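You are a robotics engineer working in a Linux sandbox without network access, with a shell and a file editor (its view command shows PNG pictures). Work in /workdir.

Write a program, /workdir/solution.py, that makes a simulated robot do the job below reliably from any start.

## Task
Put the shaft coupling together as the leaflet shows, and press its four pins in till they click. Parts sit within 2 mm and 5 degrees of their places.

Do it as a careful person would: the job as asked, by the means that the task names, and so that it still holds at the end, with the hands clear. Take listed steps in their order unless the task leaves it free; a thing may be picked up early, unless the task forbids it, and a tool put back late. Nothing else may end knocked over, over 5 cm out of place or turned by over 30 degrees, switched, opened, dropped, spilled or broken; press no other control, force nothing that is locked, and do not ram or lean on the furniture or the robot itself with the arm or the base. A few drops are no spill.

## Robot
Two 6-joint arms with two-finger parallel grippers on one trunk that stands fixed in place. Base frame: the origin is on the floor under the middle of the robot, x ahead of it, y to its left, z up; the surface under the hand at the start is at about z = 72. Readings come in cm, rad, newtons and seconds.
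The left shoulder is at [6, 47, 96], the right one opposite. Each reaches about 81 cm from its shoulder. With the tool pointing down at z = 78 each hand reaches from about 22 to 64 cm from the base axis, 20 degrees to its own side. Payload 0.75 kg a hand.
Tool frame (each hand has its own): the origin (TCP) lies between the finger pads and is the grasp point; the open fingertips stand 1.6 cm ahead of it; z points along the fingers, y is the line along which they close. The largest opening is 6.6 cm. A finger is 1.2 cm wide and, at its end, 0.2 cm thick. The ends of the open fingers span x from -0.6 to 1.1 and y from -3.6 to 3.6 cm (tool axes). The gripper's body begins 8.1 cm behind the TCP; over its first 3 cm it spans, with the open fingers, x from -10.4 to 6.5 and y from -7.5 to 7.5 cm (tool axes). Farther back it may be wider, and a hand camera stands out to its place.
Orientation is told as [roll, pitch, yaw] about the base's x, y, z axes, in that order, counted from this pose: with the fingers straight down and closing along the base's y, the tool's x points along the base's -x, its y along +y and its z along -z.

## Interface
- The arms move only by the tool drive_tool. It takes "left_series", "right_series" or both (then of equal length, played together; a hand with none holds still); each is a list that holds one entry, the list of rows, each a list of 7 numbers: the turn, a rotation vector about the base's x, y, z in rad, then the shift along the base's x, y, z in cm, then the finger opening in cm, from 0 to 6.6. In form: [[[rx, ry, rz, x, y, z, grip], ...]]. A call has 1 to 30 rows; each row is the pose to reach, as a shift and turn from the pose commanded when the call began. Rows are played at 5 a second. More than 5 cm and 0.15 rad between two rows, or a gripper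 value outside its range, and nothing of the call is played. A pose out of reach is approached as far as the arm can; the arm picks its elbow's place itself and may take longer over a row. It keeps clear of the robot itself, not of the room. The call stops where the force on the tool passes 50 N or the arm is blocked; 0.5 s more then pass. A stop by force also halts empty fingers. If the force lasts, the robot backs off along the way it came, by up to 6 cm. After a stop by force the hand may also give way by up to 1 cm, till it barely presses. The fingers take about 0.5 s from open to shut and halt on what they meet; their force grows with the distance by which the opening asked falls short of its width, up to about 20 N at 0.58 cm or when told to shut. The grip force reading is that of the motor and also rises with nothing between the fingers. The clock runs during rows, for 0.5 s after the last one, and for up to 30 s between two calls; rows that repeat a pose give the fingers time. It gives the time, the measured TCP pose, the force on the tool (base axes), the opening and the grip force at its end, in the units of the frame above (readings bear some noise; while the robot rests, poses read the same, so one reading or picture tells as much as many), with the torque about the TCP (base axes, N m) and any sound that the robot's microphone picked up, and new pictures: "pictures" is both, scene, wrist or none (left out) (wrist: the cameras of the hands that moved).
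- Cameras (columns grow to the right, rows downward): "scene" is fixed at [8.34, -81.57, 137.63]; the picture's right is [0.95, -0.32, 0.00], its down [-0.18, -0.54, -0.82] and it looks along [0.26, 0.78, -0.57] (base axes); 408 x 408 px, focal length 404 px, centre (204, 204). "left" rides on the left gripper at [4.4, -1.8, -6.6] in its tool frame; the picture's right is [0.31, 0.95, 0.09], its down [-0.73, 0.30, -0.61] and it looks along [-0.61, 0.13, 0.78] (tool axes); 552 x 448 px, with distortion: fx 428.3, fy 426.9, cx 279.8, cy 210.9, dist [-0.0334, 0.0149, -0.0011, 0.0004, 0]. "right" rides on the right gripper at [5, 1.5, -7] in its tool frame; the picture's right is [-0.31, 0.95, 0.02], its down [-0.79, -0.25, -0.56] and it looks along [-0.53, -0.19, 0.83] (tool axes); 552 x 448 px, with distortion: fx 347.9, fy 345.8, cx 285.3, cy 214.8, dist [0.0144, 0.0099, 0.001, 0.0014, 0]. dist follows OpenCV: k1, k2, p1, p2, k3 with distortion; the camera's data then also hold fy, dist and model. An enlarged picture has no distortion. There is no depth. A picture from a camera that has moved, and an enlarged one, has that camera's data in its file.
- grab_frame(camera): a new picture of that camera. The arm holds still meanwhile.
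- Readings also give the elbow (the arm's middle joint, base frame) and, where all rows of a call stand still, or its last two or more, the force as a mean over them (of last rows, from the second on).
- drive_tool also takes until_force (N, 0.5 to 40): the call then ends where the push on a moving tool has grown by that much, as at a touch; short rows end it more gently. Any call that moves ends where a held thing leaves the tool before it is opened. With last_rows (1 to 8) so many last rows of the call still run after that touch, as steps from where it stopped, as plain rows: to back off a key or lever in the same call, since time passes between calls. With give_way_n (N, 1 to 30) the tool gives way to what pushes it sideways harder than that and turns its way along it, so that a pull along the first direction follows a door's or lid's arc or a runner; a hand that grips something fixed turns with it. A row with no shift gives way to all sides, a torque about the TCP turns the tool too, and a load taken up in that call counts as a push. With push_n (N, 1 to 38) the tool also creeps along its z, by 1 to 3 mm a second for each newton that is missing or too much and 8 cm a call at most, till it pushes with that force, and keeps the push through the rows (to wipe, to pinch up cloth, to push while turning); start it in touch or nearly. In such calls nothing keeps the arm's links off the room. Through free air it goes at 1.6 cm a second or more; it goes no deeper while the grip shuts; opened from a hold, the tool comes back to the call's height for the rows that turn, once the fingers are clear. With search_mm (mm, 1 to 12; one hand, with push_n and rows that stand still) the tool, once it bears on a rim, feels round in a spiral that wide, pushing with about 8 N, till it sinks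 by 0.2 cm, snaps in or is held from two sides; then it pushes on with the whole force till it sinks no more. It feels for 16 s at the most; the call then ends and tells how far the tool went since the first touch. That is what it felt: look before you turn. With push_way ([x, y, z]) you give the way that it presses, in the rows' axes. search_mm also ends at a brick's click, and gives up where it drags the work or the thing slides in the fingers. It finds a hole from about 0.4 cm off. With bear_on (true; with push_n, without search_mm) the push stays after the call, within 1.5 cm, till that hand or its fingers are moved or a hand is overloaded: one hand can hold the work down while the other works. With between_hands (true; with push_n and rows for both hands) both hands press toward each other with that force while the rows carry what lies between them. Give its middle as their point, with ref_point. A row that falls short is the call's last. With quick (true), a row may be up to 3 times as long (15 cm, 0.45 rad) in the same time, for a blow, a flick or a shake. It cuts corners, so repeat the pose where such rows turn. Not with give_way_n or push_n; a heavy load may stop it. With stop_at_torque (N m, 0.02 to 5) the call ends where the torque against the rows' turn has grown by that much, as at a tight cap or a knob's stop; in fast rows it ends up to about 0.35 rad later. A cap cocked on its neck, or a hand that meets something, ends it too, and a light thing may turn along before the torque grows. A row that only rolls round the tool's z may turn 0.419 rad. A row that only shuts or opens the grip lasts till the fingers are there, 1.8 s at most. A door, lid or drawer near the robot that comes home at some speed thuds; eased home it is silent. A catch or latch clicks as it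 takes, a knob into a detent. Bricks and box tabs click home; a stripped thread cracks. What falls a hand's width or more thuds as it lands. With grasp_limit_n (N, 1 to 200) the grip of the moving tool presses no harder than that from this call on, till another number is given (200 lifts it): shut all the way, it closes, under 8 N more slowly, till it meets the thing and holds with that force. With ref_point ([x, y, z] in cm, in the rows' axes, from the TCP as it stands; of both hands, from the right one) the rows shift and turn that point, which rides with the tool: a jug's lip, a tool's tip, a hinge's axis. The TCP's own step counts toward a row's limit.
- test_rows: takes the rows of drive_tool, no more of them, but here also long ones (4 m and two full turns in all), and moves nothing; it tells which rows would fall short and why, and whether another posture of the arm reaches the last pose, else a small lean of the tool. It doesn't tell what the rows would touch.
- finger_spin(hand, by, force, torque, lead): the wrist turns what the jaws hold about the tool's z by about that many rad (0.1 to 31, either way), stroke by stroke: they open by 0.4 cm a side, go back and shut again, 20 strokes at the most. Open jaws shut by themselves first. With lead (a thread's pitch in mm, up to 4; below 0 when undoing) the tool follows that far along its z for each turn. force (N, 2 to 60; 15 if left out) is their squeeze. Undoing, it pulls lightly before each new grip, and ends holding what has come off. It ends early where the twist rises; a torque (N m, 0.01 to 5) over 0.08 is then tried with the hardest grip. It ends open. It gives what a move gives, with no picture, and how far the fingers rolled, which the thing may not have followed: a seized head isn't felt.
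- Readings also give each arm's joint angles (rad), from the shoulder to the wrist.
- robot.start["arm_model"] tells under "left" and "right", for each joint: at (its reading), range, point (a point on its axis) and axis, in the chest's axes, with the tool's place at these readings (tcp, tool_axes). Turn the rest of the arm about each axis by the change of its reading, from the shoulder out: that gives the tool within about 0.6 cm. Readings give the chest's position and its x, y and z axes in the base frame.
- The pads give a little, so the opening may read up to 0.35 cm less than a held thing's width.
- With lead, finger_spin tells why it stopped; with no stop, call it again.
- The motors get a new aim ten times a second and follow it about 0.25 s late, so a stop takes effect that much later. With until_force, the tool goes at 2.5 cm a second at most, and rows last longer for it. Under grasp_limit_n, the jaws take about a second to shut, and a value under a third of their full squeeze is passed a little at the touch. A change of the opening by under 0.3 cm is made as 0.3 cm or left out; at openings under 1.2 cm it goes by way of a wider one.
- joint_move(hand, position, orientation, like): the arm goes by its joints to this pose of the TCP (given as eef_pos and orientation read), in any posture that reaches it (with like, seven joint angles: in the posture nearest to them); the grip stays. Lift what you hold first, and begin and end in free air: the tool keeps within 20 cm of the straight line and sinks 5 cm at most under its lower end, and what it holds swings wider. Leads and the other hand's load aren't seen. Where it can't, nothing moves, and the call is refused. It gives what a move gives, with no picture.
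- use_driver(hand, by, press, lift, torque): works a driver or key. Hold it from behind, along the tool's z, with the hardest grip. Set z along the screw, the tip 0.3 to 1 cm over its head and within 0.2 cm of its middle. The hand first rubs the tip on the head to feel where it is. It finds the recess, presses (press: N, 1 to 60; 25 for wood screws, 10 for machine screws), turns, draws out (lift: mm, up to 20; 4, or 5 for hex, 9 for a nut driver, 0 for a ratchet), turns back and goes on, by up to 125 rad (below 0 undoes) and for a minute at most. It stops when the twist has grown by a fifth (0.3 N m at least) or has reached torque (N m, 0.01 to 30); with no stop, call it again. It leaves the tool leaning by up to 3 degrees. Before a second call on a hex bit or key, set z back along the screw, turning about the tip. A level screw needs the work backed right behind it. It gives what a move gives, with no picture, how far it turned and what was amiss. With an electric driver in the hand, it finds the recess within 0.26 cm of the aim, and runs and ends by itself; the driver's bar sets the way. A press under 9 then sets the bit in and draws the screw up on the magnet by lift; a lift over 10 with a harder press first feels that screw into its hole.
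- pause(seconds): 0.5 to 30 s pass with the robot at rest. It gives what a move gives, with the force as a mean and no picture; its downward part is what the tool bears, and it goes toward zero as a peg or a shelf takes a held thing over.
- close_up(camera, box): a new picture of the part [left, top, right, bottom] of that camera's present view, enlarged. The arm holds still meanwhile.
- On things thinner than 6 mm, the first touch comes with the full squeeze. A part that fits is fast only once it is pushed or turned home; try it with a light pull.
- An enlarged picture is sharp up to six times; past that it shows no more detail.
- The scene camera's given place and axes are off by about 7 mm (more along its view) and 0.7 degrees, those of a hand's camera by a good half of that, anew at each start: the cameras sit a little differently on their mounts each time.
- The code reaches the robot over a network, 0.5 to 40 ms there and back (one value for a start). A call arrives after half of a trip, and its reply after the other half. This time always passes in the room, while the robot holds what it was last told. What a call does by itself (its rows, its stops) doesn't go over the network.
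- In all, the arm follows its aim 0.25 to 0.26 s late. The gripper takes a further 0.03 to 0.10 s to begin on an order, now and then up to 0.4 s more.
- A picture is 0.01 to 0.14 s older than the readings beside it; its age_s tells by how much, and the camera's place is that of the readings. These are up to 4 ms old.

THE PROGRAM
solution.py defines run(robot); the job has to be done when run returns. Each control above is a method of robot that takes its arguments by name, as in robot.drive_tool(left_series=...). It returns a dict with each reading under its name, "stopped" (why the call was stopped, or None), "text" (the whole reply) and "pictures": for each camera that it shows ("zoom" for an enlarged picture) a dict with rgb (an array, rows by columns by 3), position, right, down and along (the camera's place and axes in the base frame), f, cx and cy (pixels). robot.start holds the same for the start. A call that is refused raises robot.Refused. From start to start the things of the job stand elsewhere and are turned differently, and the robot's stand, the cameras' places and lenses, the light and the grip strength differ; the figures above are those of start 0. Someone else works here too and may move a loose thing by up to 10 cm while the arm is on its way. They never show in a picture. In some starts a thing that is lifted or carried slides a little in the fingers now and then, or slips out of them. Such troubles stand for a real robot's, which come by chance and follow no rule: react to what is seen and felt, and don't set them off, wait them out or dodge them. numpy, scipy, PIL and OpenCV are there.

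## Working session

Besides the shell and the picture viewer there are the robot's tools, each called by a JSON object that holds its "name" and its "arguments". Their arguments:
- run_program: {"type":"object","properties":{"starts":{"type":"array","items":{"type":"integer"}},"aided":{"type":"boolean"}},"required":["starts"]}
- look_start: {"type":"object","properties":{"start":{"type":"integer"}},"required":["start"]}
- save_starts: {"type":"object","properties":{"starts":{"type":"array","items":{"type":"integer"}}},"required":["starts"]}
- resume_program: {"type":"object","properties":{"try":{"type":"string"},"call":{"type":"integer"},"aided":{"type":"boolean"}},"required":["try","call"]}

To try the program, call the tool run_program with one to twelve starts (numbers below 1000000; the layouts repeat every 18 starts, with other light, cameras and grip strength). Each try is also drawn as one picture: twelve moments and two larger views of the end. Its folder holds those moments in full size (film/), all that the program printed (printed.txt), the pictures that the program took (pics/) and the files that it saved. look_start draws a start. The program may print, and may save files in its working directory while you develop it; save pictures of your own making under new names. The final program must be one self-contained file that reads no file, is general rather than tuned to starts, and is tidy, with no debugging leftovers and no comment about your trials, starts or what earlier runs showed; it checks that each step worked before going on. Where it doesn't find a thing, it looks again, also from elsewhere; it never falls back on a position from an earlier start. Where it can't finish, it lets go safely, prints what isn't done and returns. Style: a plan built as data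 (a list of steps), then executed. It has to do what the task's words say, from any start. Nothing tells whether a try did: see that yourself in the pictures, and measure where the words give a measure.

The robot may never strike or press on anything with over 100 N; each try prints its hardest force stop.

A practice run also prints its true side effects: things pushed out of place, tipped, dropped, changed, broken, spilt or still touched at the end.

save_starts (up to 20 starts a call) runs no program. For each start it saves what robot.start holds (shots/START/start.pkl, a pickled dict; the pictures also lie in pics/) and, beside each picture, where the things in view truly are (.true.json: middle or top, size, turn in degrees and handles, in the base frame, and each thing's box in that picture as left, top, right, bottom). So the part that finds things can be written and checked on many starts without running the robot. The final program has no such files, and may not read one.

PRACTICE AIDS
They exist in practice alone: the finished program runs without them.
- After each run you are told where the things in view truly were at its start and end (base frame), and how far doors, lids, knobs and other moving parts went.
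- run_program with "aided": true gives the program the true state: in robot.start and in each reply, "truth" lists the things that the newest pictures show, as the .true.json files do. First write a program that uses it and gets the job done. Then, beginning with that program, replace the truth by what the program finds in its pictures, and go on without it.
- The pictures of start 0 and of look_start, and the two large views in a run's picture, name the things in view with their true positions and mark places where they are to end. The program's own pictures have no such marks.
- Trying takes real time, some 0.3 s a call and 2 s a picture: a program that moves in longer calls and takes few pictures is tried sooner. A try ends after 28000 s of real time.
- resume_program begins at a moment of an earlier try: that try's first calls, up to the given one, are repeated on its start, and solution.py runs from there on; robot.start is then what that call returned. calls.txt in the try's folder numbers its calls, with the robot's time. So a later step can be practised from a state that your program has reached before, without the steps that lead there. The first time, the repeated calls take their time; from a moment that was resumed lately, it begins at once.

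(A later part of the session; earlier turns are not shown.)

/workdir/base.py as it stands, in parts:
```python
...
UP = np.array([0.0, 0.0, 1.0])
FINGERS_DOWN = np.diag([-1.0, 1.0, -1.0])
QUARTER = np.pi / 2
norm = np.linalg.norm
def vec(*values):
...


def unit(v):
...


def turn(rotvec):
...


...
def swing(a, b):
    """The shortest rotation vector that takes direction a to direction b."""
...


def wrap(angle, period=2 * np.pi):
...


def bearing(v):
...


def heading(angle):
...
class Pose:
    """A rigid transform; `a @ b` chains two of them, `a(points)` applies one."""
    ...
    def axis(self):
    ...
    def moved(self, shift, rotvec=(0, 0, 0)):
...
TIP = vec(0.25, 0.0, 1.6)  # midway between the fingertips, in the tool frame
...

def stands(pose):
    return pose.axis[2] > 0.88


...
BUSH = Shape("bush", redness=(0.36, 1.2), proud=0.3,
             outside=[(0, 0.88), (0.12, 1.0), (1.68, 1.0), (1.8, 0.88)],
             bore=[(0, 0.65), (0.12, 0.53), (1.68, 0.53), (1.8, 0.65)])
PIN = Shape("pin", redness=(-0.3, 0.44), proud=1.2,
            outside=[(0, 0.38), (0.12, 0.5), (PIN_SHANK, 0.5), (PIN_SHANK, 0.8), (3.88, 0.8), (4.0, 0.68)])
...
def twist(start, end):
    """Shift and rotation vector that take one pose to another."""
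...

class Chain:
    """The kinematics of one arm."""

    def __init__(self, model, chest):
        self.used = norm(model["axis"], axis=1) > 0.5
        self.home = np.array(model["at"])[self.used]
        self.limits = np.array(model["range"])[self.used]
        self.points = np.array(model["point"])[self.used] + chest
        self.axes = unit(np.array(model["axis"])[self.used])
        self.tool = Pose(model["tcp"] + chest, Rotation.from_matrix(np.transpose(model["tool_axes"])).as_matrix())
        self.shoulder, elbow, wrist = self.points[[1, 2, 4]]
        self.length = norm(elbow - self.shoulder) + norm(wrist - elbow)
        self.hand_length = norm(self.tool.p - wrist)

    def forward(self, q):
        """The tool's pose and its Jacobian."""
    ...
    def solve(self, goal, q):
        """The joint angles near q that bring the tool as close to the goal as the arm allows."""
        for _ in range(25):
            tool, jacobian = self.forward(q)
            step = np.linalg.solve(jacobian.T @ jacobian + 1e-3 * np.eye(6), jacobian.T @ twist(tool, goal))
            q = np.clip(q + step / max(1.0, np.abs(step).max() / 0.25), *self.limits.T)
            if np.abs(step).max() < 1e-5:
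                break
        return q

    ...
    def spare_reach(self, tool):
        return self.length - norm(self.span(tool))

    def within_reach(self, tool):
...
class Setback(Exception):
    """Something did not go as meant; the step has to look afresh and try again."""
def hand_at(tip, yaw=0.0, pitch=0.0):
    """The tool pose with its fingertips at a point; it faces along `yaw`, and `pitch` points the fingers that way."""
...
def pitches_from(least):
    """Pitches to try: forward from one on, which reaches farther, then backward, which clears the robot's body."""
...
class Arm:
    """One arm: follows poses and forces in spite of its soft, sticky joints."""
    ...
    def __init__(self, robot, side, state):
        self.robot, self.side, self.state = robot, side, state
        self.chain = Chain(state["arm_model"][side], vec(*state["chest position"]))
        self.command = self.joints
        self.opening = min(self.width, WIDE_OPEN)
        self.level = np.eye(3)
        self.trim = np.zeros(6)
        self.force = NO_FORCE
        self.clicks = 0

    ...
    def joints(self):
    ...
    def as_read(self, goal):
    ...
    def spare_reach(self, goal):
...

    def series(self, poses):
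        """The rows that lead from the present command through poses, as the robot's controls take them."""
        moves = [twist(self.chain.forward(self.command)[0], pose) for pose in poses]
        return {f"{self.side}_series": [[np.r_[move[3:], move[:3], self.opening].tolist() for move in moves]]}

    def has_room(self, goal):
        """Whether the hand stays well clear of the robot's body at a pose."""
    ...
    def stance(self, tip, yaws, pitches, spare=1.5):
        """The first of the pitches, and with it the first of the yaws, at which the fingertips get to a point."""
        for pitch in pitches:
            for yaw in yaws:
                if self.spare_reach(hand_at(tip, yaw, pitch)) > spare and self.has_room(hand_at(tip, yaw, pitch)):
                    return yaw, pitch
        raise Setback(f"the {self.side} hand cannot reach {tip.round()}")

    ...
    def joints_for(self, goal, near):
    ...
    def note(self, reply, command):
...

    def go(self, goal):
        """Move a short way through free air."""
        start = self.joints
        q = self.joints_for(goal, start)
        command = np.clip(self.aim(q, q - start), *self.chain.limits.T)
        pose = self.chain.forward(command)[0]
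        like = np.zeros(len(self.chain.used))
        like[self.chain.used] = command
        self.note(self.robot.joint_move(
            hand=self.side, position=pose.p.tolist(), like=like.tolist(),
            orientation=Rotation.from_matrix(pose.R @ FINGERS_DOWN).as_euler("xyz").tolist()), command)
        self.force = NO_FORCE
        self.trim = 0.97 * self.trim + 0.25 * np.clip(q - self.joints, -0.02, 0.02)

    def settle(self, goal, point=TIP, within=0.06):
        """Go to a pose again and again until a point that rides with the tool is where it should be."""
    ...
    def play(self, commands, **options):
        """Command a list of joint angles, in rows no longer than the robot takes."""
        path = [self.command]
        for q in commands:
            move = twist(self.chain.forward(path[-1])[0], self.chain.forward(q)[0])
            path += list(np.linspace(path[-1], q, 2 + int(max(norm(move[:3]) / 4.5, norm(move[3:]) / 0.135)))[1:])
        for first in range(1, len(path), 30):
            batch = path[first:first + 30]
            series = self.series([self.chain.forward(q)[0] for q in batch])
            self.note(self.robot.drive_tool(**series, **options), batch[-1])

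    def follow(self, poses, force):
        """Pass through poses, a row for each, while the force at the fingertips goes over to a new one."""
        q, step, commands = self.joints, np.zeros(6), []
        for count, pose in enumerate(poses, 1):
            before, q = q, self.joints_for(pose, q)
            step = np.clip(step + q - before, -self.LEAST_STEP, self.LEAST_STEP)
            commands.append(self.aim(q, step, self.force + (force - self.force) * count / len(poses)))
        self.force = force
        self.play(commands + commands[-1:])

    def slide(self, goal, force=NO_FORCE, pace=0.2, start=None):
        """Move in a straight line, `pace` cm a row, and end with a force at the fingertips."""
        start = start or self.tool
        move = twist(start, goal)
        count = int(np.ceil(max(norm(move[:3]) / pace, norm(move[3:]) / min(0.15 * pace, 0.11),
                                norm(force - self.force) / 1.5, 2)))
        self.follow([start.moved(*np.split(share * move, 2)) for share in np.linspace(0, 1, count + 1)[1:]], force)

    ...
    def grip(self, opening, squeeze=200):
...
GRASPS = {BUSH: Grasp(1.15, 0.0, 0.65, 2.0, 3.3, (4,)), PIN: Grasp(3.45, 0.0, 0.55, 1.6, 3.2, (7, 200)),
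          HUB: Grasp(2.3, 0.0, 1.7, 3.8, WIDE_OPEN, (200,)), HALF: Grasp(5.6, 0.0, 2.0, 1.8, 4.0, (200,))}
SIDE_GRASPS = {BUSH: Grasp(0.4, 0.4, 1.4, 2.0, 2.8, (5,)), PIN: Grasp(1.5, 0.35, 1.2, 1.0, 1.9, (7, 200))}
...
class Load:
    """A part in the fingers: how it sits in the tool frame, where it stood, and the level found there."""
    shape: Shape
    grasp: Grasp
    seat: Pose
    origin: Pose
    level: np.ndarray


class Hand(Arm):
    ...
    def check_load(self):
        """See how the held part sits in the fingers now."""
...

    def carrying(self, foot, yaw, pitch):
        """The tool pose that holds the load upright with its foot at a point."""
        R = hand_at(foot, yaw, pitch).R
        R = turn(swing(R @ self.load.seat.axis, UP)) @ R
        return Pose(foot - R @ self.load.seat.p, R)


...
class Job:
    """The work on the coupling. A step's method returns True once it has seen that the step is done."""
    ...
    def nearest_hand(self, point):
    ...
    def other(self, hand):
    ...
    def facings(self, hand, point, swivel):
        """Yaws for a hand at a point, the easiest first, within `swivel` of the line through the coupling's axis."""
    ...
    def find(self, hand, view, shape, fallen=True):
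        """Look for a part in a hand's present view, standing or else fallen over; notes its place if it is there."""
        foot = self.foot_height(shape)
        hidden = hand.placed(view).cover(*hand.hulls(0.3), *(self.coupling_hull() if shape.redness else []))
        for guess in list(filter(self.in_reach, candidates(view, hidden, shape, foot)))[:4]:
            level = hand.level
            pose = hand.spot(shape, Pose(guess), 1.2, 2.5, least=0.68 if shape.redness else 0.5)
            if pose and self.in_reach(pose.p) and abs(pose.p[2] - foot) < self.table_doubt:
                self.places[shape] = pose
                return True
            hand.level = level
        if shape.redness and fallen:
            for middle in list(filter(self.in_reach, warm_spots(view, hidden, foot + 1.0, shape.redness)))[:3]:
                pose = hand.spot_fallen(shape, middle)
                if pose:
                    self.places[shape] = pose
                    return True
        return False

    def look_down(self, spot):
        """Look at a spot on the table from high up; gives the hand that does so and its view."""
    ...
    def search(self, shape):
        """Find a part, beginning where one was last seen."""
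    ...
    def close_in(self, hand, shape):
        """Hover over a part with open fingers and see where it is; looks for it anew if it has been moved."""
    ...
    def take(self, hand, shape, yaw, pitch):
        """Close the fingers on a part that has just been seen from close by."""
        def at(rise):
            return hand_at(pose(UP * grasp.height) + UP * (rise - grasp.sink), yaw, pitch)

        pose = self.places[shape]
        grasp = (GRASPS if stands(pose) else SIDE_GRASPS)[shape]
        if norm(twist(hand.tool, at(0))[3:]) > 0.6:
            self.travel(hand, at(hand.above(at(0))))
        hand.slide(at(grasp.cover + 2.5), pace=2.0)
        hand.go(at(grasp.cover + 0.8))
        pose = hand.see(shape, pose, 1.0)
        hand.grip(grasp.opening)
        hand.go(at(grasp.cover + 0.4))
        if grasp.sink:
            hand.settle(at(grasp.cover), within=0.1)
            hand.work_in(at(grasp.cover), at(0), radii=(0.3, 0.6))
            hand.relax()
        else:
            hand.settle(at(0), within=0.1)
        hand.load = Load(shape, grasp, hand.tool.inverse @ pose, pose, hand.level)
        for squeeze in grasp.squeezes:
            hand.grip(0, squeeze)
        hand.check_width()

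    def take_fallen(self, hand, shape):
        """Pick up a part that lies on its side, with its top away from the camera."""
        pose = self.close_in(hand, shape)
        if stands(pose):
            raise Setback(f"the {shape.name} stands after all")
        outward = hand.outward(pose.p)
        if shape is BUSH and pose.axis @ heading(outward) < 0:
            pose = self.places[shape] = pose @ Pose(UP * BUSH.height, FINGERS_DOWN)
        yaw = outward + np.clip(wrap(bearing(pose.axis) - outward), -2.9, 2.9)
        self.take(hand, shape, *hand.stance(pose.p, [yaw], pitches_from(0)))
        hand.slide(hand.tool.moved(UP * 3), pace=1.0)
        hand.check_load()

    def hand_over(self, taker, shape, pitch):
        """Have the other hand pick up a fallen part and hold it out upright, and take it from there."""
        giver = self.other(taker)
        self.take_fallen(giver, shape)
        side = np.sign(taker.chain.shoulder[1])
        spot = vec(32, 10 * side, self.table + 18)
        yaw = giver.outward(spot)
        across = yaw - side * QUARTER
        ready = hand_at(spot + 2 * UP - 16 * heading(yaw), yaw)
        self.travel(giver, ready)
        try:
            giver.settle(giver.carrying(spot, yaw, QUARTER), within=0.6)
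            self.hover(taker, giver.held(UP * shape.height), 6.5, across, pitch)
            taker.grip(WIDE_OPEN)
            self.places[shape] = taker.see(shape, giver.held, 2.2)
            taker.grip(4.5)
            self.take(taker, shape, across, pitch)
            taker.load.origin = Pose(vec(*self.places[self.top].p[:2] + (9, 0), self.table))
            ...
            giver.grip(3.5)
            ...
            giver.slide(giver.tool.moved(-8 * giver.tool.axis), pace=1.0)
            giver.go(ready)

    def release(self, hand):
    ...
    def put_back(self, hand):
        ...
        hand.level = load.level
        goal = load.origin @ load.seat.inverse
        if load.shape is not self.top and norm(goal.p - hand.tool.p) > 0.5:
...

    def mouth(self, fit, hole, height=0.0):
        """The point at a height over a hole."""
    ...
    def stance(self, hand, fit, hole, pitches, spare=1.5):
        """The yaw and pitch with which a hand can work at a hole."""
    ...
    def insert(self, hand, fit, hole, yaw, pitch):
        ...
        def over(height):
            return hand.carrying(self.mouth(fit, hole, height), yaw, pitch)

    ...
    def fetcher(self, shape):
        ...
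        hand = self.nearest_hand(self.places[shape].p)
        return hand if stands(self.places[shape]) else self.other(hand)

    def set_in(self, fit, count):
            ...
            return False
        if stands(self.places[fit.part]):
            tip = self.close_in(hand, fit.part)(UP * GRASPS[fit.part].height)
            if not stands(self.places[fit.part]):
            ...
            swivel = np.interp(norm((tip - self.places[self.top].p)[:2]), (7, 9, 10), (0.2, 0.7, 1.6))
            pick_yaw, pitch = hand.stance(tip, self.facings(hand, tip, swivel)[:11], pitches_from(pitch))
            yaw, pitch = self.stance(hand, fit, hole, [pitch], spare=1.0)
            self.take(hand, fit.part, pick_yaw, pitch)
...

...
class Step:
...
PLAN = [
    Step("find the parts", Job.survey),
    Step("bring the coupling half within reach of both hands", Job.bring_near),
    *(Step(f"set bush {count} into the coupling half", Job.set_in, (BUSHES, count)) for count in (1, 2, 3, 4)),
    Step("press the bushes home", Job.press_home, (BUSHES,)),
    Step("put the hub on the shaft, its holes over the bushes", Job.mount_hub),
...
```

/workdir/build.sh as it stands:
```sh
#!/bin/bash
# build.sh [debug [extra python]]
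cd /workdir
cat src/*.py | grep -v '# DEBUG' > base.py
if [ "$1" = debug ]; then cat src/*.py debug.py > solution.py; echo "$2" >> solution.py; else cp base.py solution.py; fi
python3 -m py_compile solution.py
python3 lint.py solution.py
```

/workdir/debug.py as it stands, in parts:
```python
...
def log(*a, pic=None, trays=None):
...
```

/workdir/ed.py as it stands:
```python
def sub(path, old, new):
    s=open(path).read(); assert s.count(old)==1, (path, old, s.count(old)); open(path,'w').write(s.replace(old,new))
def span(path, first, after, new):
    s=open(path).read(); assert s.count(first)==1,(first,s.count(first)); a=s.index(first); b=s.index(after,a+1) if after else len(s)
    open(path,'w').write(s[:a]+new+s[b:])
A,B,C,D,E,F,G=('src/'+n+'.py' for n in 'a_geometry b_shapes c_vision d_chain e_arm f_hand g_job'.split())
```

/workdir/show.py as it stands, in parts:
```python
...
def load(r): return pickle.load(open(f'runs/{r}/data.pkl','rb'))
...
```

```bash
cd /workdir && tail -22 runs/030_start106/log.txt | cut -c1-170; tail -14 runs/030_start106/calls.txt | cut -c1-150; grep -B6 "71 N" runs/030_start101/log.txt | cut -c1-150
```

```text
90 spot bush 0.83 [32.   26.55 72.12] off [ 0.12  0.09 -0.12] lean [-0.52  0.74]
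94 spot bush 0.85 [31.1  25.74 72.63] off [-0.54 -0.56  0.68] lean [ 1.4  -0.99]
99 spot bush 0.12 [32.14 26.54 73.79] off [0.81 0.5  1.18] lean [5.55 1.14]
100 spot bush 0.83 [29.7  25.4  72.49] off [-1.62 -0.65 -0.12] lean [ 1.55 -2.48]
105 took bush 1.82 [0.74 0.08 2.61] [-0.48 -0.   -0.88]
109 ===== topple
115 spot bush 0.82 [30.41 33.53 72.59] off [-0.01  0.    0.35] lean [-3.64  2.54]
119 spot bush 0.86 [29.19 32.04 72.51] off [-1.21 -1.49 -0.09] lean [-1.94  1.5 ]
122 spot bush 0.80 [29.24 31.98 72.51] off [ 0.39  0.37 -0.07] lean [-0.19  0.23]
127 took bush 1.91 [-0.29 -0.05  2.57] [ 0.48 -0.   -0.88]
131 ===== topple
131 SETBACK row 1 steps farther than a row can; nothing moved T half[35.9, -0.8, 76.1]/-148/0
131 ===== topple
131 SETBACK row 1 steps farther than a row can; nothing moved T half[35.9, -0.8, 76.1]/-148/0
131 ===== topple
131 SETBACK row 1 steps farther than a row can; nothing moved T half[35.9, -0.8, 76.1]/-148/0
131 ===== set bush 2 into the coupling half
132 SETBACK row 1 steps farther than a row can; nothing moved T half[35.9, -0.8, 76.1]/-148/0
132 ===== set bush 2 into the coupling half
133 SETBACK row 1 steps farther than a row can; nothing moved T half[35.9, -0.8, 76.1]/-148/0
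133 ===== set bush 2 into the coupling half
134 SETBACK row 1 steps farther than a row can; nothing moved T half[35.9, -0.8, 76.1]/-148/0
121 120.4 s joint_move
122 120.4 s close_up
123 121.9 s drive_tool
124 122.7 s joint_move
125 123.4 s joint_move
126 124.2 s joint_move
127 126.3 s drive_tool
128 127.7 s drive_tool
129 130.2 s drive_tool
130 131.5 s drive_tool
131 134.1 s pause
132 134.2 s test_rows
133 134.2 s test_rows
134 134.3 s test_rows
123 spot bush 0.18 [ 33.36 -34.63  69.18] off [ 1.17 -0.9  -3.03] lean [7.65 9.76]
124 spot bush 0.86 [ 28.29 -27.5   72.04] off [ 0.05 -0.11 -0.17] lean [3.32 0.55]
128 spot bush 0.85 [ 28.17 -25.31  72.19] off [0.15 0.57 0.18] lean [-1.51  0.22]
131 spot bush 0.83 [ 28.15 -25.64  72.14] off [0.02 0.02 0.03] lean [0.94 0.95]
136 took bush 1.91 [-0.3   0.04  2.53] [ 0.48 -0.   -0.88]
140 ===== topple
143 SETBACK stopped in row 7 (right hand): the force on the tool passed its limit at 71 N (the readings are from after the stop); the commanded pose i
```

```bash
cd /workdir && python3 - <<'EOF'
from ed import *
span(D,"        for _ in range(25):\n            tool, jacobian = self.forward(q)","            if np.abs(step).max() < 1e-5",'''        for _ in range(25):
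            tool, jacobian = self.forward(q)
            for _ in range(2):
                step = np.linalg.solve(jacobian.T @ jacobian + 1e-3 * np.eye(6), jacobian.T @ twist(tool, goal))
                jacobian[:, np.where(step < 0, q <= self.limits[:, 0], q >= self.limits[:, 1])] = 0
            q = np.clip(q + step / max(1.0, np.abs(step).max() / 0.25), *self.limits.T)
''')
EOF
./build.sh debug; python3 - <<'EOF'
from t11 import *
st=pickle.load(open('shots/0/start.pkl','rb'))
ch=Chain(st['arm_model']['left'],vec(*st['chest position']))
print(ch.limits.T,ch.length,ch.hand_length,ch.shoulder)
q=vec(*st['left_joint angles'])[ch.used]
for j3 in ch.limits[2]:
    k=q.copy(); k[2]=j3; print(norm(ch.span(ch.forward(k)[0])))
for d in (20,24,28,32,36):
    row=[]
    for z in (74,85):
      for pitch in (-0.5,0,0.2,0.4,0.6):
        g=hand_at(ch.shoulder*(1,1,0)+d*heading(-0.6)+UP*z,-0.6,pitch)
        k=ch.solve(g,q); e=twist(ch.forward(k)[0],g)
        lim=[i+1 for i in range(6) if min(abs(k[i]-ch.limits[i]))<1e-6]
        row.append(f"{norm(ch.span(g)):.0f}:{norm(e[:3]):.1f}/{norm(e[3:]):.2f}{lim}" if norm(e)>0.01 else f"{norm(ch.span(g)):.0f}:ok")
    print(d,*row)
EOF
```

```text
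[[-3.05 -1.82  0.03 -3.05 -1.83 -3.05]
 [ 3.05  1.22  3.11  3.05  2.2   3.05]] 60.58725555858787 19.975960552624258 [ 6.01 46.99 95.98]
60.382342934268
7.00531748989919
20 31:ok 20:ok 16:ok 12:ok 9:ok 32:ok 23:ok 19:ok 15:ok 11:ok
24 35:ok 24:ok 20:ok 16:ok 13:ok 35:ok 26:ok 22:ok 18:ok 14:ok
28 39:ok 28:ok 24:ok 20:ok 17:ok 39:ok 30:ok 26:ok 22:ok 17:ok
32 43:ok 32:ok 28:ok 24:ok 20:ok 43:ok 34:ok 30:ok 25:ok 21:ok
36 47:ok 36:ok 32:ok 28:ok 24:ok 47:ok 38:ok 34:ok 29:ok 25:ok
```

```bash
cd /workdir && cat > x3.py <<'EOF'
def run(robot):
    st=robot.start
    print(st["left_joint angles"], st["left_eef_pos"], st["left_orientation"], "arm_model" in st)
    job=Job(robot); h=job.hands[0]
    print(h.joints)
    _p=h.series
    def series(poses):
        s=_p(poses); print(np.array(list(s.values())[0][0])[:2]); return s
    h.series=series
    job.parked.add(job.hands[1]); job.table=72.2
    job.look_down(vec(29,32,72))
EOF
./build.sh debug "$(cat x3.py)"
```

```text
(no output)
```

{"name": "resume_program", "arguments": {"try": "030_start106", "call": 131}}

```text
start 106: the program ran to its end; ended at 140 s after 7 calls; force stops 0; side effects: none; picture: runs/031_start106/film.png
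truly, at the start (base frame, cm): coupling half middle [38.0, -3.9, 76.1], turned -147.0 degrees; coupling hub middle [42.5, 22.5, 74.6], turned 55.0 degrees; rubber bush middle [28.7, 31.5, 73.5], turned 39.0 degrees; rubber bush middle [31.0, 26.2, 73.5], turned 36.0 degrees; rubber bush middle [29.6, 18.4, 73.5], turned 157.0 degrees; rubber bush middle [29.5, 13.3, 73.5], turned 157.0 degrees; coupling pin middle [27.3, -27.8, 74.6], turned 11.0 degrees; coupling pin middle [29.7, -32.4, 74.6], turned 103.0 degrees; coupling pin middle [36.2, -28.1, 74.6], turned 142.0 degrees; coupling pin middle [37.0, -36.7, 74.6], turned -88.0 degrees; coupling bush tray middle [35.5, 22.6, 72.9], turned -94.0 degrees; flapped carton near flap middle [58.4, 3.5, 82.6], turned to 178.3 degrees (shut 0.0, open 186.0); steel sleeve middle [65.4, 22.6, 78.9], turned 94.0 degrees; steel sleeve middle [61.8, 29.2, 77.3], turned -87.0 degrees; steel sleeve middle [65.2, 25.8, 78.9], turned 40.0 degrees; coupling pin tray middle [33.9, -30.6, 73.2], turned -88.0 degrees
truly, at the end (base frame, cm): coupling half middle [35.9, -0.8, 76.1], turned -148.0 degrees; coupling hub middle [42.5, 22.5, 74.6], turned 55.0 degrees; rubber bush middle [30.2, 32.6, 73.5], turned 51.0 degrees; rubber bush middle [27.0, 24.5, 73.7], turned 179.0 degrees; rubber bush middle [29.5, 19.1, 73.7], turned 79.0 degrees; rubber bush middle [29.5, 13.3, 73.5], turned 157.0 degrees; coupling pin middle [27.3, -27.8, 74.6], turned 11.0 degrees; coupling pin middle [29.7, -32.4, 74.6], turned 103.0 degrees; coupling pin middle [36.2, -28.1, 74.6], turned 142.0 degrees; coupling pin middle [37.0, -36.7, 74.6], turned -88.0 degrees; coupling pin tray middle [33.9, -30.6, 73.2], turned -88.0 degrees; coupling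 bush tray middle [35.5, 22.6, 72.9], turned -94.0 degrees; shaft coupling leaflet middle [63.6, -29.8, 85.5], turned -84.0 degrees
truly, parts that move: flapped carton near flap turns from 0 (shut) to 186 (open) degrees: 178.3 at the start, 178.3 to 178.3 on the way, 178.3 at the end; flapped carton right flap turns from 0 (shut) to 178 (open) degrees: 165.2 at the start, 165.2 to 165.2 on the way, 165.2 at the end
[0.688, 0.138, 0.0, 2.651, -1.44, 0.145, 1.599] [28.53, 32.23, 78.04] [0.088, -0.35, -0.518] True
[ 0.69  0.14  2.65 -1.42  0.15  1.58]
[[-0.02 -0.03 -0.    0.71 -0.55  2.83  5.02]
 [-0.02 -0.03 -0.    0.69 -0.53  4.93  5.02]]
[[-0.01  0.07  0.05 -0.19 -0.21  2.37  5.02]
 [ 0.01  0.16  0.11 -0.82 -0.03  4.05  5.02]]
[[0.  0.  0.  0.  0.  0.  6.6]
 [0.  0.  0.  0.  0.  0.  6.6]]
```

```bash
cd /workdir && python3 - <<'EOF'
from ed import *
span(E,"        path = [self.command]\n","    def follow(",'''        rows = [(self.chain.forward(self.command)[0], self.command)]
        for q in commands:
            last = rows[-1][0]
            move = twist(last, self.chain.forward(q)[0])
            count = 1 + int(max(norm(move[:3]) / 4.5, norm(move[3:]) / 0.135))
            rows += [(pose, q) for pose in steps(last, move, count)]
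        for first in range(1, len(rows), 30):
            poses, near = zip(*rows[first:first + 30])
            self.note(self.robot.drive_tool(**self.series(poses), **options), self.chain.solve(poses[-1], near[-1]))

''')
sub(E,"self.follow([start.moved(*np.split(share * move, 2)) for share in np.linspace(0, 1, count + 1)[1:]], force)","self.follow(steps(start, move, count), force)")
sub(D,"class Chain:",'''def steps(start, move, count):
    """The poses after each of so many equal parts of a twist."""
    return [start.moved(share * move[:3], share * move[3:]) for share in np.linspace(0, 1, count + 1)[1:]]


class Chain:''')
sub(E,'''                if self.spare_reach(hand_at(tip, yaw, pitch)) > spare and self.has_room(hand_at(tip, yaw, pitch)):
''','''                goal = hand_at(tip, yaw, pitch)
                if self.spare_reach(goal) > spare and self.wrist_bend(goal) > 0.25 and self.has_room(goal):
''')
sub(E,"    def series(self",'''    def wrist_bend(self, goal):
        """How far the fingers point more steeply down than the forearm; in line with it they cannot be steered."""
        span = self.chain.span(self.as_read(goal))
        outward = unit(span * (1, 1, 0))
        return self.chain.forearm_slope(span) + QUARTER - np.arctan2(goal.axis @ outward, -goal.axis[2])

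    def series(self''')
sub(D,"        self.length = norm(elbow - self.shoulder) + norm(wrist - elbow)\n","        self.upper_arm, self.forearm = norm(elbow - self.shoulder), norm(wrist - elbow)\n")
sub(D,"        return self.length - norm(self.span(tool))\n",'''        return self.upper_arm + self.forearm - norm(self.span(tool))

    def forearm_slope(self, span):
        at_wrist = (span @ span + self.forearm ** 2 - self.upper_arm ** 2) / (2 * norm(span) * self.forearm)
        return np.arcsin(unit(span)[2]) - np.arccos(np.clip(at_wrist, -1, 1))
''')
sub(E,'''    def go(self, goal):
        """Move a short way through free air."""
        start = self.joints
        q = self.joints_for(goal, start)
''','''    def go(self, goal, flip=False):
        """Move a short way through free air; with `flip` the wrist bends over to its other side."""
        start = self.joints
        q = self.joints_for(goal, start * (1, 1, 1, 0, -1, 1) if flip else start)
''')
sub(G,"            giver.settle(giver.carrying(spot, yaw, QUARTER), within=0.6)\n","            giver.go(giver.carrying(spot, yaw, QUARTER), flip=True)\n            giver.go(giver.carrying(spot, yaw, QUARTER))\n")
sub(G,"            giver.go(ready)\n","            giver.go(ready, flip=giver.joints[4] < 0)\n")
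EOF
cat > x2.py <<'EOF'
def topple(job, shape, k):
    job.search(shape)
    hand = job.nearest_hand(job.places[shape].p)
    pose = job.close_in(hand, shape)
    if not stands(pose): return True
    yaw = hand.outward(pose.p) + (1.0, -1.0, 0.1, -0.4)[k]
    p0, p1 = ((-0.45, 0.4), (0.45, -0.4), (0.1, -0.7), (0.1, -0.7))[k] if shape is BUSH else ((0, 0.25), (0, -0.3), (-0.25, 0.05), (0, -0.3))[k]
    job.take(hand, shape, yaw, p0)
    hand.slide(hand.tool.moved(UP * 2), pace=1)
    hand.slide(hand_at(hand.tool(TIP), yaw, p1), pace=1)
    hand.load = None
    hand.grip(5.0)
    job.robot.pause(seconds=2)
    return True
PLAN[2:] = [Step("topple", topple, (BUSH, k)) for k in range(4)] + [Step("topple", topple, (PIN, k)) for k in range(4)] + [Step("look", lambda job, s: job.search(s) or True, (PIN,))] + PLAN[2:6] + PLAN[-1:]
ATTEMPTS = 4
EOF
./build.sh debug "$(cat x2.py)"; python3 - <<'EOF'
from t11 import *
st=pickle.load(open('shots/0/start.pkl','rb'))
a=Arm(None,'left',st)
for d,p in ((27,0),(27,0.4),(20,0),(50,0),(65,0.4),(40,-0.3)):
    g=hand_at(a.chain.shoulder*(1,1,0)+d*heading(-0.6)+UP*74,-0.6,p)
    print(d,p,round(a.wrist_bend(g),2),a.joints_for(g,a.joints))
EOF
```

```text
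27 0 0.43 [ 0.6   0.3   2.4  -0.    0.43 -0.  ]
27 0.4 -0.22 [ 0.6   0.26  2.7   0.   -0.22 -0.  ]
20 0 0.29 [ 0.6   0.19  2.66 -0.    0.29 -0.  ]
50 0 0.96 [ 0.6   0.8   1.38 -0.    0.96 -0.  ]
65 0.4 0.78 [ 0.6   1.06  0.9  -0.    0.78 -0.  ]
40 -0.3 1.14 [ 0.6   0.72  1.58 -0.    1.14 -0.  ]
```

```bash
cd /workdir && python3 - <<'EOF'
from ed import *
sub(E,"self.wrist_bend(goal) > 0.25","self.wrist_bend(goal) > 0.18")
sub(G,"            pick_yaw, pitch = hand.stance(tip, self.facings(hand, tip, swivel)[:11], pitches_from(pitch))\n",
"            yaws = self.facings(hand, tip, swivel)[:11 if pitch < 0.2 else 19]\n            pick_yaw, pitch = hand.stance(tip, yaws, pitches_from(pitch))\n")
sub('x2.py',"(0.45, -0.4), (0.1, -0.7), (0.1, -0.7))","(0.4, -0.45), (0.0, -0.8), (0.0, -0.8))")
sub('x2.py',"(1.0, -1.0, 0.1, -0.4)","(1.3, -1.3, 0.1, -0.4)")
EOF
./build.sh debug "$(cat x2.py)"; grep -h "stance" runs/029*/log.txt | sed 's/[][]//g' | awk '{print int($6)}' | sort -n | uniq -c | tr '\n' ' '
```

```text
      1 -13       2 -4      66 0       4 2 
```

{"name": "run_program", "arguments": {"starts": [105,99,102], "aided": true}}

```text
start 105: the program ran to its end; ended at 462 s after 413 calls; force stops 6, the hardest at 63 N; side effects: coupling bushes is still touched; coupling bush2 is still touched; picture: runs/032_start105/film.png
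truly, at the start (base frame, cm): coupling half middle [48.2, -1.7, 76.5], turned 177.0 degrees; coupling hub middle [44.9, -24.3, 75.1], turned 155.0 degrees; rubber bush middle [32.1, -18.7, 74.0], turned -179.0 degrees; rubber bush middle [30.8, -23.3, 74.0], turned 31.0 degrees; rubber bush middle [30.9, -26.9, 74.0], turned 122.0 degrees; rubber bush middle [32.1, -35.0, 74.0], turned -44.0 degrees; coupling pin middle [37.5, 28.5, 75.1], turned -155.0 degrees; coupling pin middle [35.9, 18.2, 75.1], turned 23.0 degrees; coupling pin middle [45.4, 28.4, 75.1], turned -53.0 degrees; coupling pin middle [43.7, 16.5, 75.1], turned -68.0 degrees; coupling pin tray middle [40.7, 22.4, 73.7], turned -94.0 degrees; coupling bush tray middle [38.2, -24.8, 73.4], turned -81.0 degrees; flapped carton near flap middle [66.3, 5.6, 82.7], turned to 181.3 degrees (shut 0.0, open 186.0); shaft coupling leaflet middle [64.8, -27.6, 86.0], turned -92.0 degrees; steel sleeve middle [67.0, 32.6, 79.7], turned 105.0 degrees
truly, at the end (base frame, cm): coupling half middle [35.2, 0.6, 76.5], turned 174.0 degrees; coupling hub middle [45.2, -24.1, 75.1], turned 155.0 degrees; rubber bush middle [30.6, -23.1, 74.4], turned 25.0 degrees; rubber bush middle [31.6, -28.7, 74.5], turned 179.0 degrees; rubber bush middle [30.9, -35.3, 74.1], turned -62.0 degrees; coupling pin middle [37.7, 28.4, 74.8], turned -139.0 degrees; coupling pin middle [34.3, 19.2, 74.8], turned 63.0 degrees; coupling pin middle [45.6, 28.3, 74.7], turned -34.0 degrees; coupling pin middle [43.7, 15.1, 73.8], turned 17.0 degrees; coupling bush tray middle [38.5, -24.6, 73.4], turned -81.0 degrees; shaft coupling leaflet middle [64.8, -27.6, 86.0], turned -92.0 degrees; coupling pin tray middle [40.7, 22.4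, 73.7], turned -94.0 degrees; steel sleeve middle [67.0, 32.6, 79.7], turned 105.0 degrees; steel sleeve middle [69.4, 31.2, 80.2], turned 51.0 degrees
truly, parts that move: flapped carton near flap turns from 0 (shut) to 186 (open) degrees: 181.3 at the start, 181.3 to 181.3 on the way, 181.3 at the end
set bush 2 into the coupling half: stopped in row 13 (left hand): the arm was blocked (hand on the other arm); the commanded pose is now the measured one
set bush 2 into the coupling half: stopped in row 5 (right hand): the force on the tool passed its limit at 57 N (the readings are from after the stop); the commanded pose is now the measured one
set bush 2 into the coupling half: stopped in row 4 (right hand): the force on the tool passed its limit at 63 N (the readings are from after the stop); the commanded pose is now the measured one
take the hands away: stopped (right hand): the force on the tool passed its limit at 54 N (the readings are from after the stop); the commanded pose is now the measured one
take the hands away: stopped (right hand): the force on the tool passed its limit at 53 N (the readings are from after the stop); the commanded pose is now the measured one
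take the hands away: stopped (right hand): the force on the tool passed its limit at 54 N (the readings are from after the stop); the commanded pose is now the measured one
take the hands away: stopped (right hand): the force on the tool passed its limit at 52 N (the readings are from after the stop); the commanded pose is now the measured one
Not done: set bush 2 into the coupling half; set bush 3 into the coupling half; set bush 4 into the coupling half
T half[35.2, 0.6, 76.5]/174/0; bush r3.5 z+0.5 t1
calls 413 real 517 cpu 23

start 99: the program ran to its end; ended at 547 s after 488 calls; force stops 0; side effects: none; picture: runs/032_start99/film.png
truly, at the start (base frame, cm): coupling half middle [44.7, -3.9, 75.2], turned 137.0 degrees; coupling hub middle [51.0, 23.5, 73.8], turned 84.0 degrees; rubber bush middle [42.5, 31.7, 72.7], turned -146.0 degrees; rubber bush middle [39.5, 25.5, 72.7], turned 171.0 degrees; rubber bush middle [37.3, 21.5, 72.7], turned -115.0 degrees; rubber bush middle [37.5, 14.7, 72.7], turned 71.0 degrees; coupling pin middle [35.8, -23.1, 73.8], turned 119.0 degrees; coupling pin middle [31.7, -29.6, 73.8], turned 49.0 degrees; coupling pin middle [45.0, -26.4, 73.8], turned 66.0 degrees; coupling pin middle [41.8, -37.3, 73.8], turned 82.0 degrees; coupling bush tray middle [45.7, 23.4, 72.1], turned -100.0 degrees; coupling pin tray middle [40.2, -29.0, 72.4], turned -121.0 degrees; flapped carton near flap middle [68.5, -2.1, 83.5], turned to 163.9 degrees (shut 0.0, open 186.0)
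truly, at the end (base frame, cm): coupling half middle [34.7, 0.4, 75.2], turned 138.0 degrees; coupling hub middle [51.0, 23.5, 73.8], turned 84.0 degrees; rubber bush middle [34.9, -3.0, 76.1], turned 168.0 degrees; rubber bush middle [38.2, 0.6, 76.0], turned 161.0 degrees; rubber bush middle [31.2, 0.3, 75.9], turned -82.0 degrees; rubber bush middle [34.5, 3.9, 75.9], turned 62.0 degrees; coupling pin middle [32.7, -19.2, 72.5], turned 140.0 degrees; coupling pin middle [28.1, -32.7, 72.5], turned 16.0 degrees; coupling pin middle [41.2, -39.4, 72.5], turned 89.0 degrees; coupling pin tray middle [40.2, -29.0, 72.4], turned -121.0 degrees; coupling bush tray middle [45.7, 23.3, 72.1], turned -100.0 degrees; shaft coupling leaflet middle [67.7, -35.2, 84.7], turned -98.0 degrees
truly, parts that move: flapped carton near flap turns from 0 (shut) to 186 (open) degrees: 163.9 at the start, 163.9 to 163.9 on the way, 163.9 at the end; flapped carton right flap turns from 0 (shut) to 178 (open) degrees: 178 at the start, 178 to 178 on the way, 178 at the end
The coupling is put together.
clicks 0 time 547.1
T half[34.7, 0.4, 75.2]/138/0; bush r3.4 z+0.7 t0; bush r3.5 z+0.6 t1; bush r3.5 z+0.5 t0; bush r3.5 z+0.5 t1
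calls 488 real 602 cpu 17

start 102: the program ran to its end; ended at 544 s after 477 calls; force stops 0; side effects: none; picture: runs/032_start102/film.png
truly, at the start (base frame, cm): coupling half middle [44.2, -1.1, 75.5], turned 70.0 degrees; coupling hub middle [30.3, -26.9, 74.0], turned 134.0 degrees; rubber bush middle [41.3, -37.6, 72.9], turned -171.0 degrees; rubber bush middle [42.3, -32.8, 72.9], turned -158.0 degrees; rubber bush middle [41.7, -26.7, 72.9], turned -44.0 degrees; rubber bush middle [42.0, -21.8, 72.9], turned -105.0 degrees; coupling pin middle [39.8, 15.6, 74.0], turned -36.0 degrees; coupling pin middle [40.4, 25.7, 74.0], turned -66.0 degrees; coupling pin middle [31.3, 14.7, 74.0], turned -102.0 degrees; coupling pin middle [30.6, 23.3, 74.0], turned -176.0 degrees; coupling bush tray middle [36.4, -27.9, 72.3], turned 88.0 degrees; coupling pin tray middle [36.2, 21.0, 72.6], turned 93.0 degrees; shaft coupling leaflet middle [61.0, -35.8, 84.9], turned -91.0 degrees; flapped carton near flap middle [60.3, -2.5, 82.7], turned to 172.4 degrees (shut 0.0, open 186.0); steel sleeve middle [65.6, 20.8, 78.3], turned 93.0 degrees; steel sleeve middle [65.5, 23.9, 78.3], turned 40.0 degrees
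truly, at the end (base frame, cm): coupling half middle [35.0, 0.0, 75.5], turned 74.0 degrees; coupling hub middle [30.3, -26.9, 74.0], turned 134.0 degrees; rubber bush middle [38.1, 1.7, 76.2], turned -169.0 degrees; rubber bush middle [33.3, 3.2, 76.3], turned -107.0 degrees; rubber bush middle [36.7, -3.0, 76.2], turned 3.0 degrees; rubber bush middle [31.9, -1.6, 76.1], turned -80.0 degrees; coupling pin middle [38.1, 13.2, 72.8], turned -168.0 degrees; coupling pin middle [46.0, 21.8, 72.8], turned -180.0 degrees; coupling pin middle [29.9, 15.9, 72.8], turned -133.0 degrees; coupling pin middle [28.8, 23.0, 72.8], turned 135.0 degrees; coupling bush tray middle [36.4, -27.9, 72.3], turned 88.0 degrees; coupling pin tray middle [36.2, 21.0, 72.6], turned 93.0 degrees; steel sleeve middle [61.3, 33.9, 78.6], turned 93.0 degrees; shaft coupling leaflet middle [64.9, -35.9, 84.9], turned -94.0 degrees; steel sleeve middle [63.3, 32.0, 79.2], turned 40.0 degrees; steel sleeve middle [66.5, 27.2, 80.7], turned -125.0 degrees
truly, parts that move: flapped carton near flap turns from 0 (shut) to 186 (open) degrees: 172.4 at the start, 172.4 to 172.4 on the way, 172.4 at the end
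The coupling is put together.
clicks 0 time 543.6
T half[35.0, 0.0, 75.5]/74/0; bush r3.5 z+0.5 t1; bush r3.6 z+0.6 t0; bush r3.4 z+0.5 t0; bush r3.5 z+0.4 t0
calls 477 real 613 cpu 17
```

```bash
cd /workdir && for r in 99 102; do grep -A300 "== look" runs/032_start$r/log.txt | grep -E "fallen|took|load" | cut -c1-110 | sed 's/  */ /g'; echo; done; grep -A300 "set bush 2" runs/032_start105/log.txt | head -24 | cut -c1-130| sed 's/  */ /g'
```

```text
264 fallen pin 0.80 [ 45.26 -25.59 72.04] off [ 0.06 -0.05 -0.77] axis [-0.81 -0.58 0.1 ]
289 took coupling half 1.76 [0.64 0.07 7.2 ] [-0.08 -0. -1. ]
319 took bush 1.73 [0.23 0.04 2.74] [-0. -0. -1.]
328 load bush 0.80 [ 0.33 -0.01 2.6 ] [-0. 0. -1.] 1.73
366 took bush 1.80 [0.31 0.06 2.82] [-0. -0. -1.]
375 load bush 0.69 [0.24 0.01 2.6 ] [-0. -0. -1.] 1.80
410 took bush 1.76 [0.27 0.05 2.79] [-0. 0. -1.]
419 load bush 0.78 [0.43 0. 2.65] [-0.01 -0. -1. ] 1.76
464 took bush 1.84 [ 0.31 -0. 2.84] [-0. -0. -1.]
473 load bush 0.65 [0.3 0.01 2.75] [ 0. 0. -1.] 1.84

275 fallen pin 0.76 [46.18 23.62 72.16] off [ 0.25 -0.09 -0.58] axis [-0.02 -0.99 0.11]
300 took bush 1.82 [ 0.18 -0.01 2.75] [ 0. 0. -1.]
309 load bush 0.76 [0.24 0.03 2.56] [ 0. -0. -1.] 1.82
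348 took bush 1.85 [ 0.14 -0.03 2.62] [ 0. -0. -1.]
357 load bush 0.78 [0.28 0.02 2.75] [ 0. -0.01 -1. ] 1.85
400 took bush 1.83 [0.3 0.07 2.76] [-0. -0. -1.]
409 load bush 0.79 [0.42 0.02 2.58] [-0. 0. -1.] 1.83
450 took bush 1.83 [ 0.24 -0.05 2.76] [-0. -0. -1.]
459 load bush 0.72 [0.34 0.02 2.6 ] [ 0. 0. -1.] 1.83

326 ===== set bush 2 into the coupling half
332 spot coupling half 0.66 [35.88 -0.06 72.54] off [ 0.31 -0.23 0.05] lean [-0.05 0.17]
332 warm [1.00 0.00 0.00 0.00]
332 filled [0] T half[35.2, 0.6, 76.5]/174/0; bush r3.5 z+0.5 t1
337 spot bush 0.20 [ 31.52 -25.28 69.26] off [ 1.22 -0.38 -3.81] lean [2.7 8.33]
338 spot bush 0.19 [ 31.44 -28.62 74.78] off [-0.26 0.28 1.71] lean [4.78 0.57]
339 fallen bush 0.78 [ 29.84 -25.38 73.63] off [0.06 0.11 0.29] axis [0.52 0.52 0.68]
339 ===== set bush 2 into the coupling half
345 spot coupling half 0.75 [35.01 1.38 73.08] off [-0.83 1.46 0.54] lean [-1.37 -1.29]
345 warm [1.00 0.00 0.00 0.00]
345 filled [0] T half[35.2, 0.6, 76.5]/174/0; bush r3.5 z+0.5 t1
352 spot bush 0.18 [ 31.52 -28.7 74.81] off [-0.33 0.22 1.74] lean [-4.04 1.56]
353 spot bush 0.17 [ 29.68 -25.14 76.5 ] off [-0.76 -0.19 3.43] lean [8.28 2.65]
354 spot bush 0.15 [ 30.2 -37.19 73.41] off [-0.07 -0.01 0.34] lean [6.87 9.08]
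355 fallen bush 0.72 [ 31.3 -28.6 73.41] off [-0.04 -0.17 0.1 ] axis [ 0.54 -0.48 0.69]
359 spot bush 0.74 [ 31.61 -27.3 73.6 ] off [0.31 1.3 0.19] lean [-32.25 -34.99]
366 spot bush 0.70 [ 31.57 -27.4 73.58] off [-0.04 -0.09 -0.02] lean [-32.12 -35.21]
370 work in 0.30 [-0.02 -0.06 -0.08] T half[35.2, 0.6, 76.5]/174/0; bush r3.5 z+0.5 t1
372 took bush 1.76 [0.59 0.01 1.37] [-0.74 0. -0.67]
374 load bush 0.65 [0.52 0.02 1.19] [-0.74 -0.01 -0.67] 1.76
386 SETBACK stopped in row 13 (left hand): the arm was blocked (hand on the other arm); the commanded pose is now the measured one
386 ===== set bush 2 into the coupling half
393 SETBACK stopped in row 5 (right hand): the force on the tool passed its limit at 57 N (the readings are from after the stop); 
393 ===== set bush 2 into the coupling half
```

View /workdir/runs/032_start105/film.png

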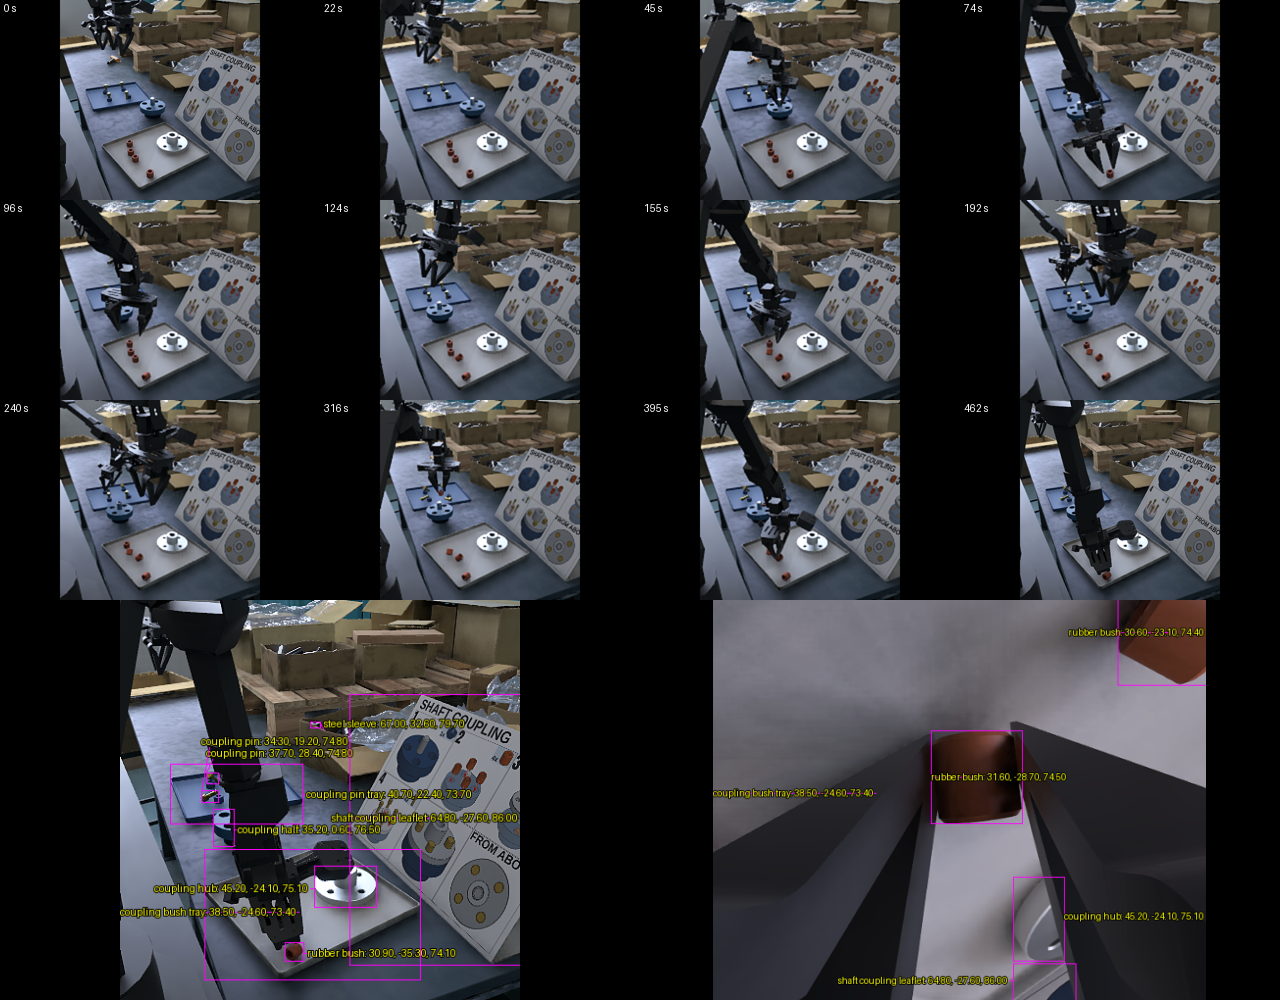

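```bash
cd /workdir && python3 - <<'EOF'
from ed import *
sub(B,'''def stands(pose):
    return pose.axis[2] > 0.88
''','''def slant(pose):
    return norm(swing(pose.axis, UP))


def lies(pose):
    return slant(pose) > 0.95
''')
sub(F,'''    """A part in the fingers: how it sits in the tool frame, where it stood, and the level found there."""
''','''    """A part in the fingers: how it sits in the tool frame, where it was, and the hand's level and stance there."""
''')
sub(F,"    level: np.ndarray\n","    level: np.ndarray\n    stance: tuple\n")
span(F,"    def carrying(",None,'''    def carrying(self, place, yaw, pitch):
        """The tool pose, near a yaw and pitch, that brings the load's foot and axis to those of a pose."""
        R = hand_at(place.p, yaw, pitch).R
        R = turn(swing(R @ self.load.seat.axis, place.axis)) @ R
        return Pose(place.p - R @ self.load.seat.p, R)
''')
sub(G,"hand.carrying(self.mouth(fit, hole, height), yaw, pitch)","hand.carrying(Pose(self.mouth(fit, hole, height)), yaw, pitch)")
sub(G,"goal = load.origin @ load.seat.inverse","goal = hand.carrying(load.origin, *load.stance)")
sub(G,"(GRASPS if stands(pose) else SIDE_GRASPS)[shape]","(SIDE_GRASPS if lies(pose) else GRASPS)[shape]")
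sub(G,"pose, hand.level)\n        for squeeze","pose, hand.level, (yaw, pitch))\n        for squeeze")
span(G,"    def take_fallen(","        side = np.sign(",'''    def pick_up(self, hand, shape, pitch):
        """Take a small part so that it is upright when the hand has about this pitch; gives the exact pitch."""
        was_lying = lies(self.places[shape])
        pose = self.close_in(hand, shape)
        if lies(pose) != was_lying:
            raise Setback(f"the {shape.name} is not as it was")
        outward = hand.outward(pose.p)
        if shape is BUSH and lies(pose) and pose.axis @ heading(outward) < 0:
            pose = self.places[shape] = pose @ Pose(UP * BUSH.height, FINGERS_DOWN)
        tip = pose(UP * GRASPS[shape].height)
        if slant(pose) > 0.2:
            yaws = [outward + np.clip(wrap(bearing(pose.axis) - outward), -2.9, 2.9)]
            pitches = sorted(np.arange(-0.5, 0.5, 0.05), key=lambda own: abs(own + slant(pose) - pitch))
        else:
            swivel = np.interp(norm((tip - self.places[self.top].p)[:2]), (7, 9, 10), (0.2, 0.7, 1.6))
            yaws, pitches = self.facings(hand, tip, swivel)[:11 if pitch < 0.2 else 19], pitches_from(pitch)
        yaw, pitch = hand.stance(tip, yaws, pitches)
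        log("stance", np.degrees([yaw, yaw - outward, pitch, slant(pose)]))  # DEBUG
        self.take(hand, shape, yaw, pitch)
        return pitch + slant(pose) if slant(pose) > 0.2 else pitch

    def hand_over(self, taker, shape, pitch):
        """Have the other hand pick up a part that lies on its side and hold it out upright, and take it from there."""
        giver = self.other(taker)
        self.pick_up(giver, shape, QUARTER)
''')
sub(G,"            giver.go(giver.carrying(spot, yaw, QUARTER), flip=True)\n            giver.go(giver.carrying(spot, yaw, QUARTER))\n",
"            giver.check_load()\n            giver.go(hand_at(spot, yaw, QUARTER + 0.05), flip=True)\n")
sub(G,"spot = vec(32, 10 * side, self.table + 18)","spot = vec(32, 10 * side, self.table + 20)")
sub(G,"spot + 2 * UP - 16 * heading(yaw)","spot - 16 * heading(yaw)")
sub(G,"return hand if stands(self.places[shape]) else self.other(hand)","return self.other(hand) if lies(self.places[shape]) else hand")
span(G,"        if stands(self.places[fit.part]):\n","        hand.level = level\n        self.insert",'''        if lies(self.places[fit.part]):
            self.hand_over(hand, fit.part, pitch)
        else:
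            yaw, pitch = self.stance(hand, fit, hole, [self.pick_up(hand, fit.part, pitch)], spare=0.6)
''')
sub('x2.py',"(1.3, -1.3, 0.1, -0.4)","(1.3, -1.3, 0.1, -1.5)")
sub('x2.py',"((-0.45, 0.4), (0.4, -0.45), (0.0, -0.8), (0.0, -0.8))","((-0.6, 0.5), (0.5, -0.6), (0.0, -0.85), (-0.6, 0.55))")
sub('x2.py',' + [Step("topple", topple, (PIN, k)) for k in range(4)] + [Step("look", lambda job, s: job.search(s) or True, (PIN,))]','')
EOF
./build.sh debug "$(cat x2.py)"
```

```text
NAME topple stands
```

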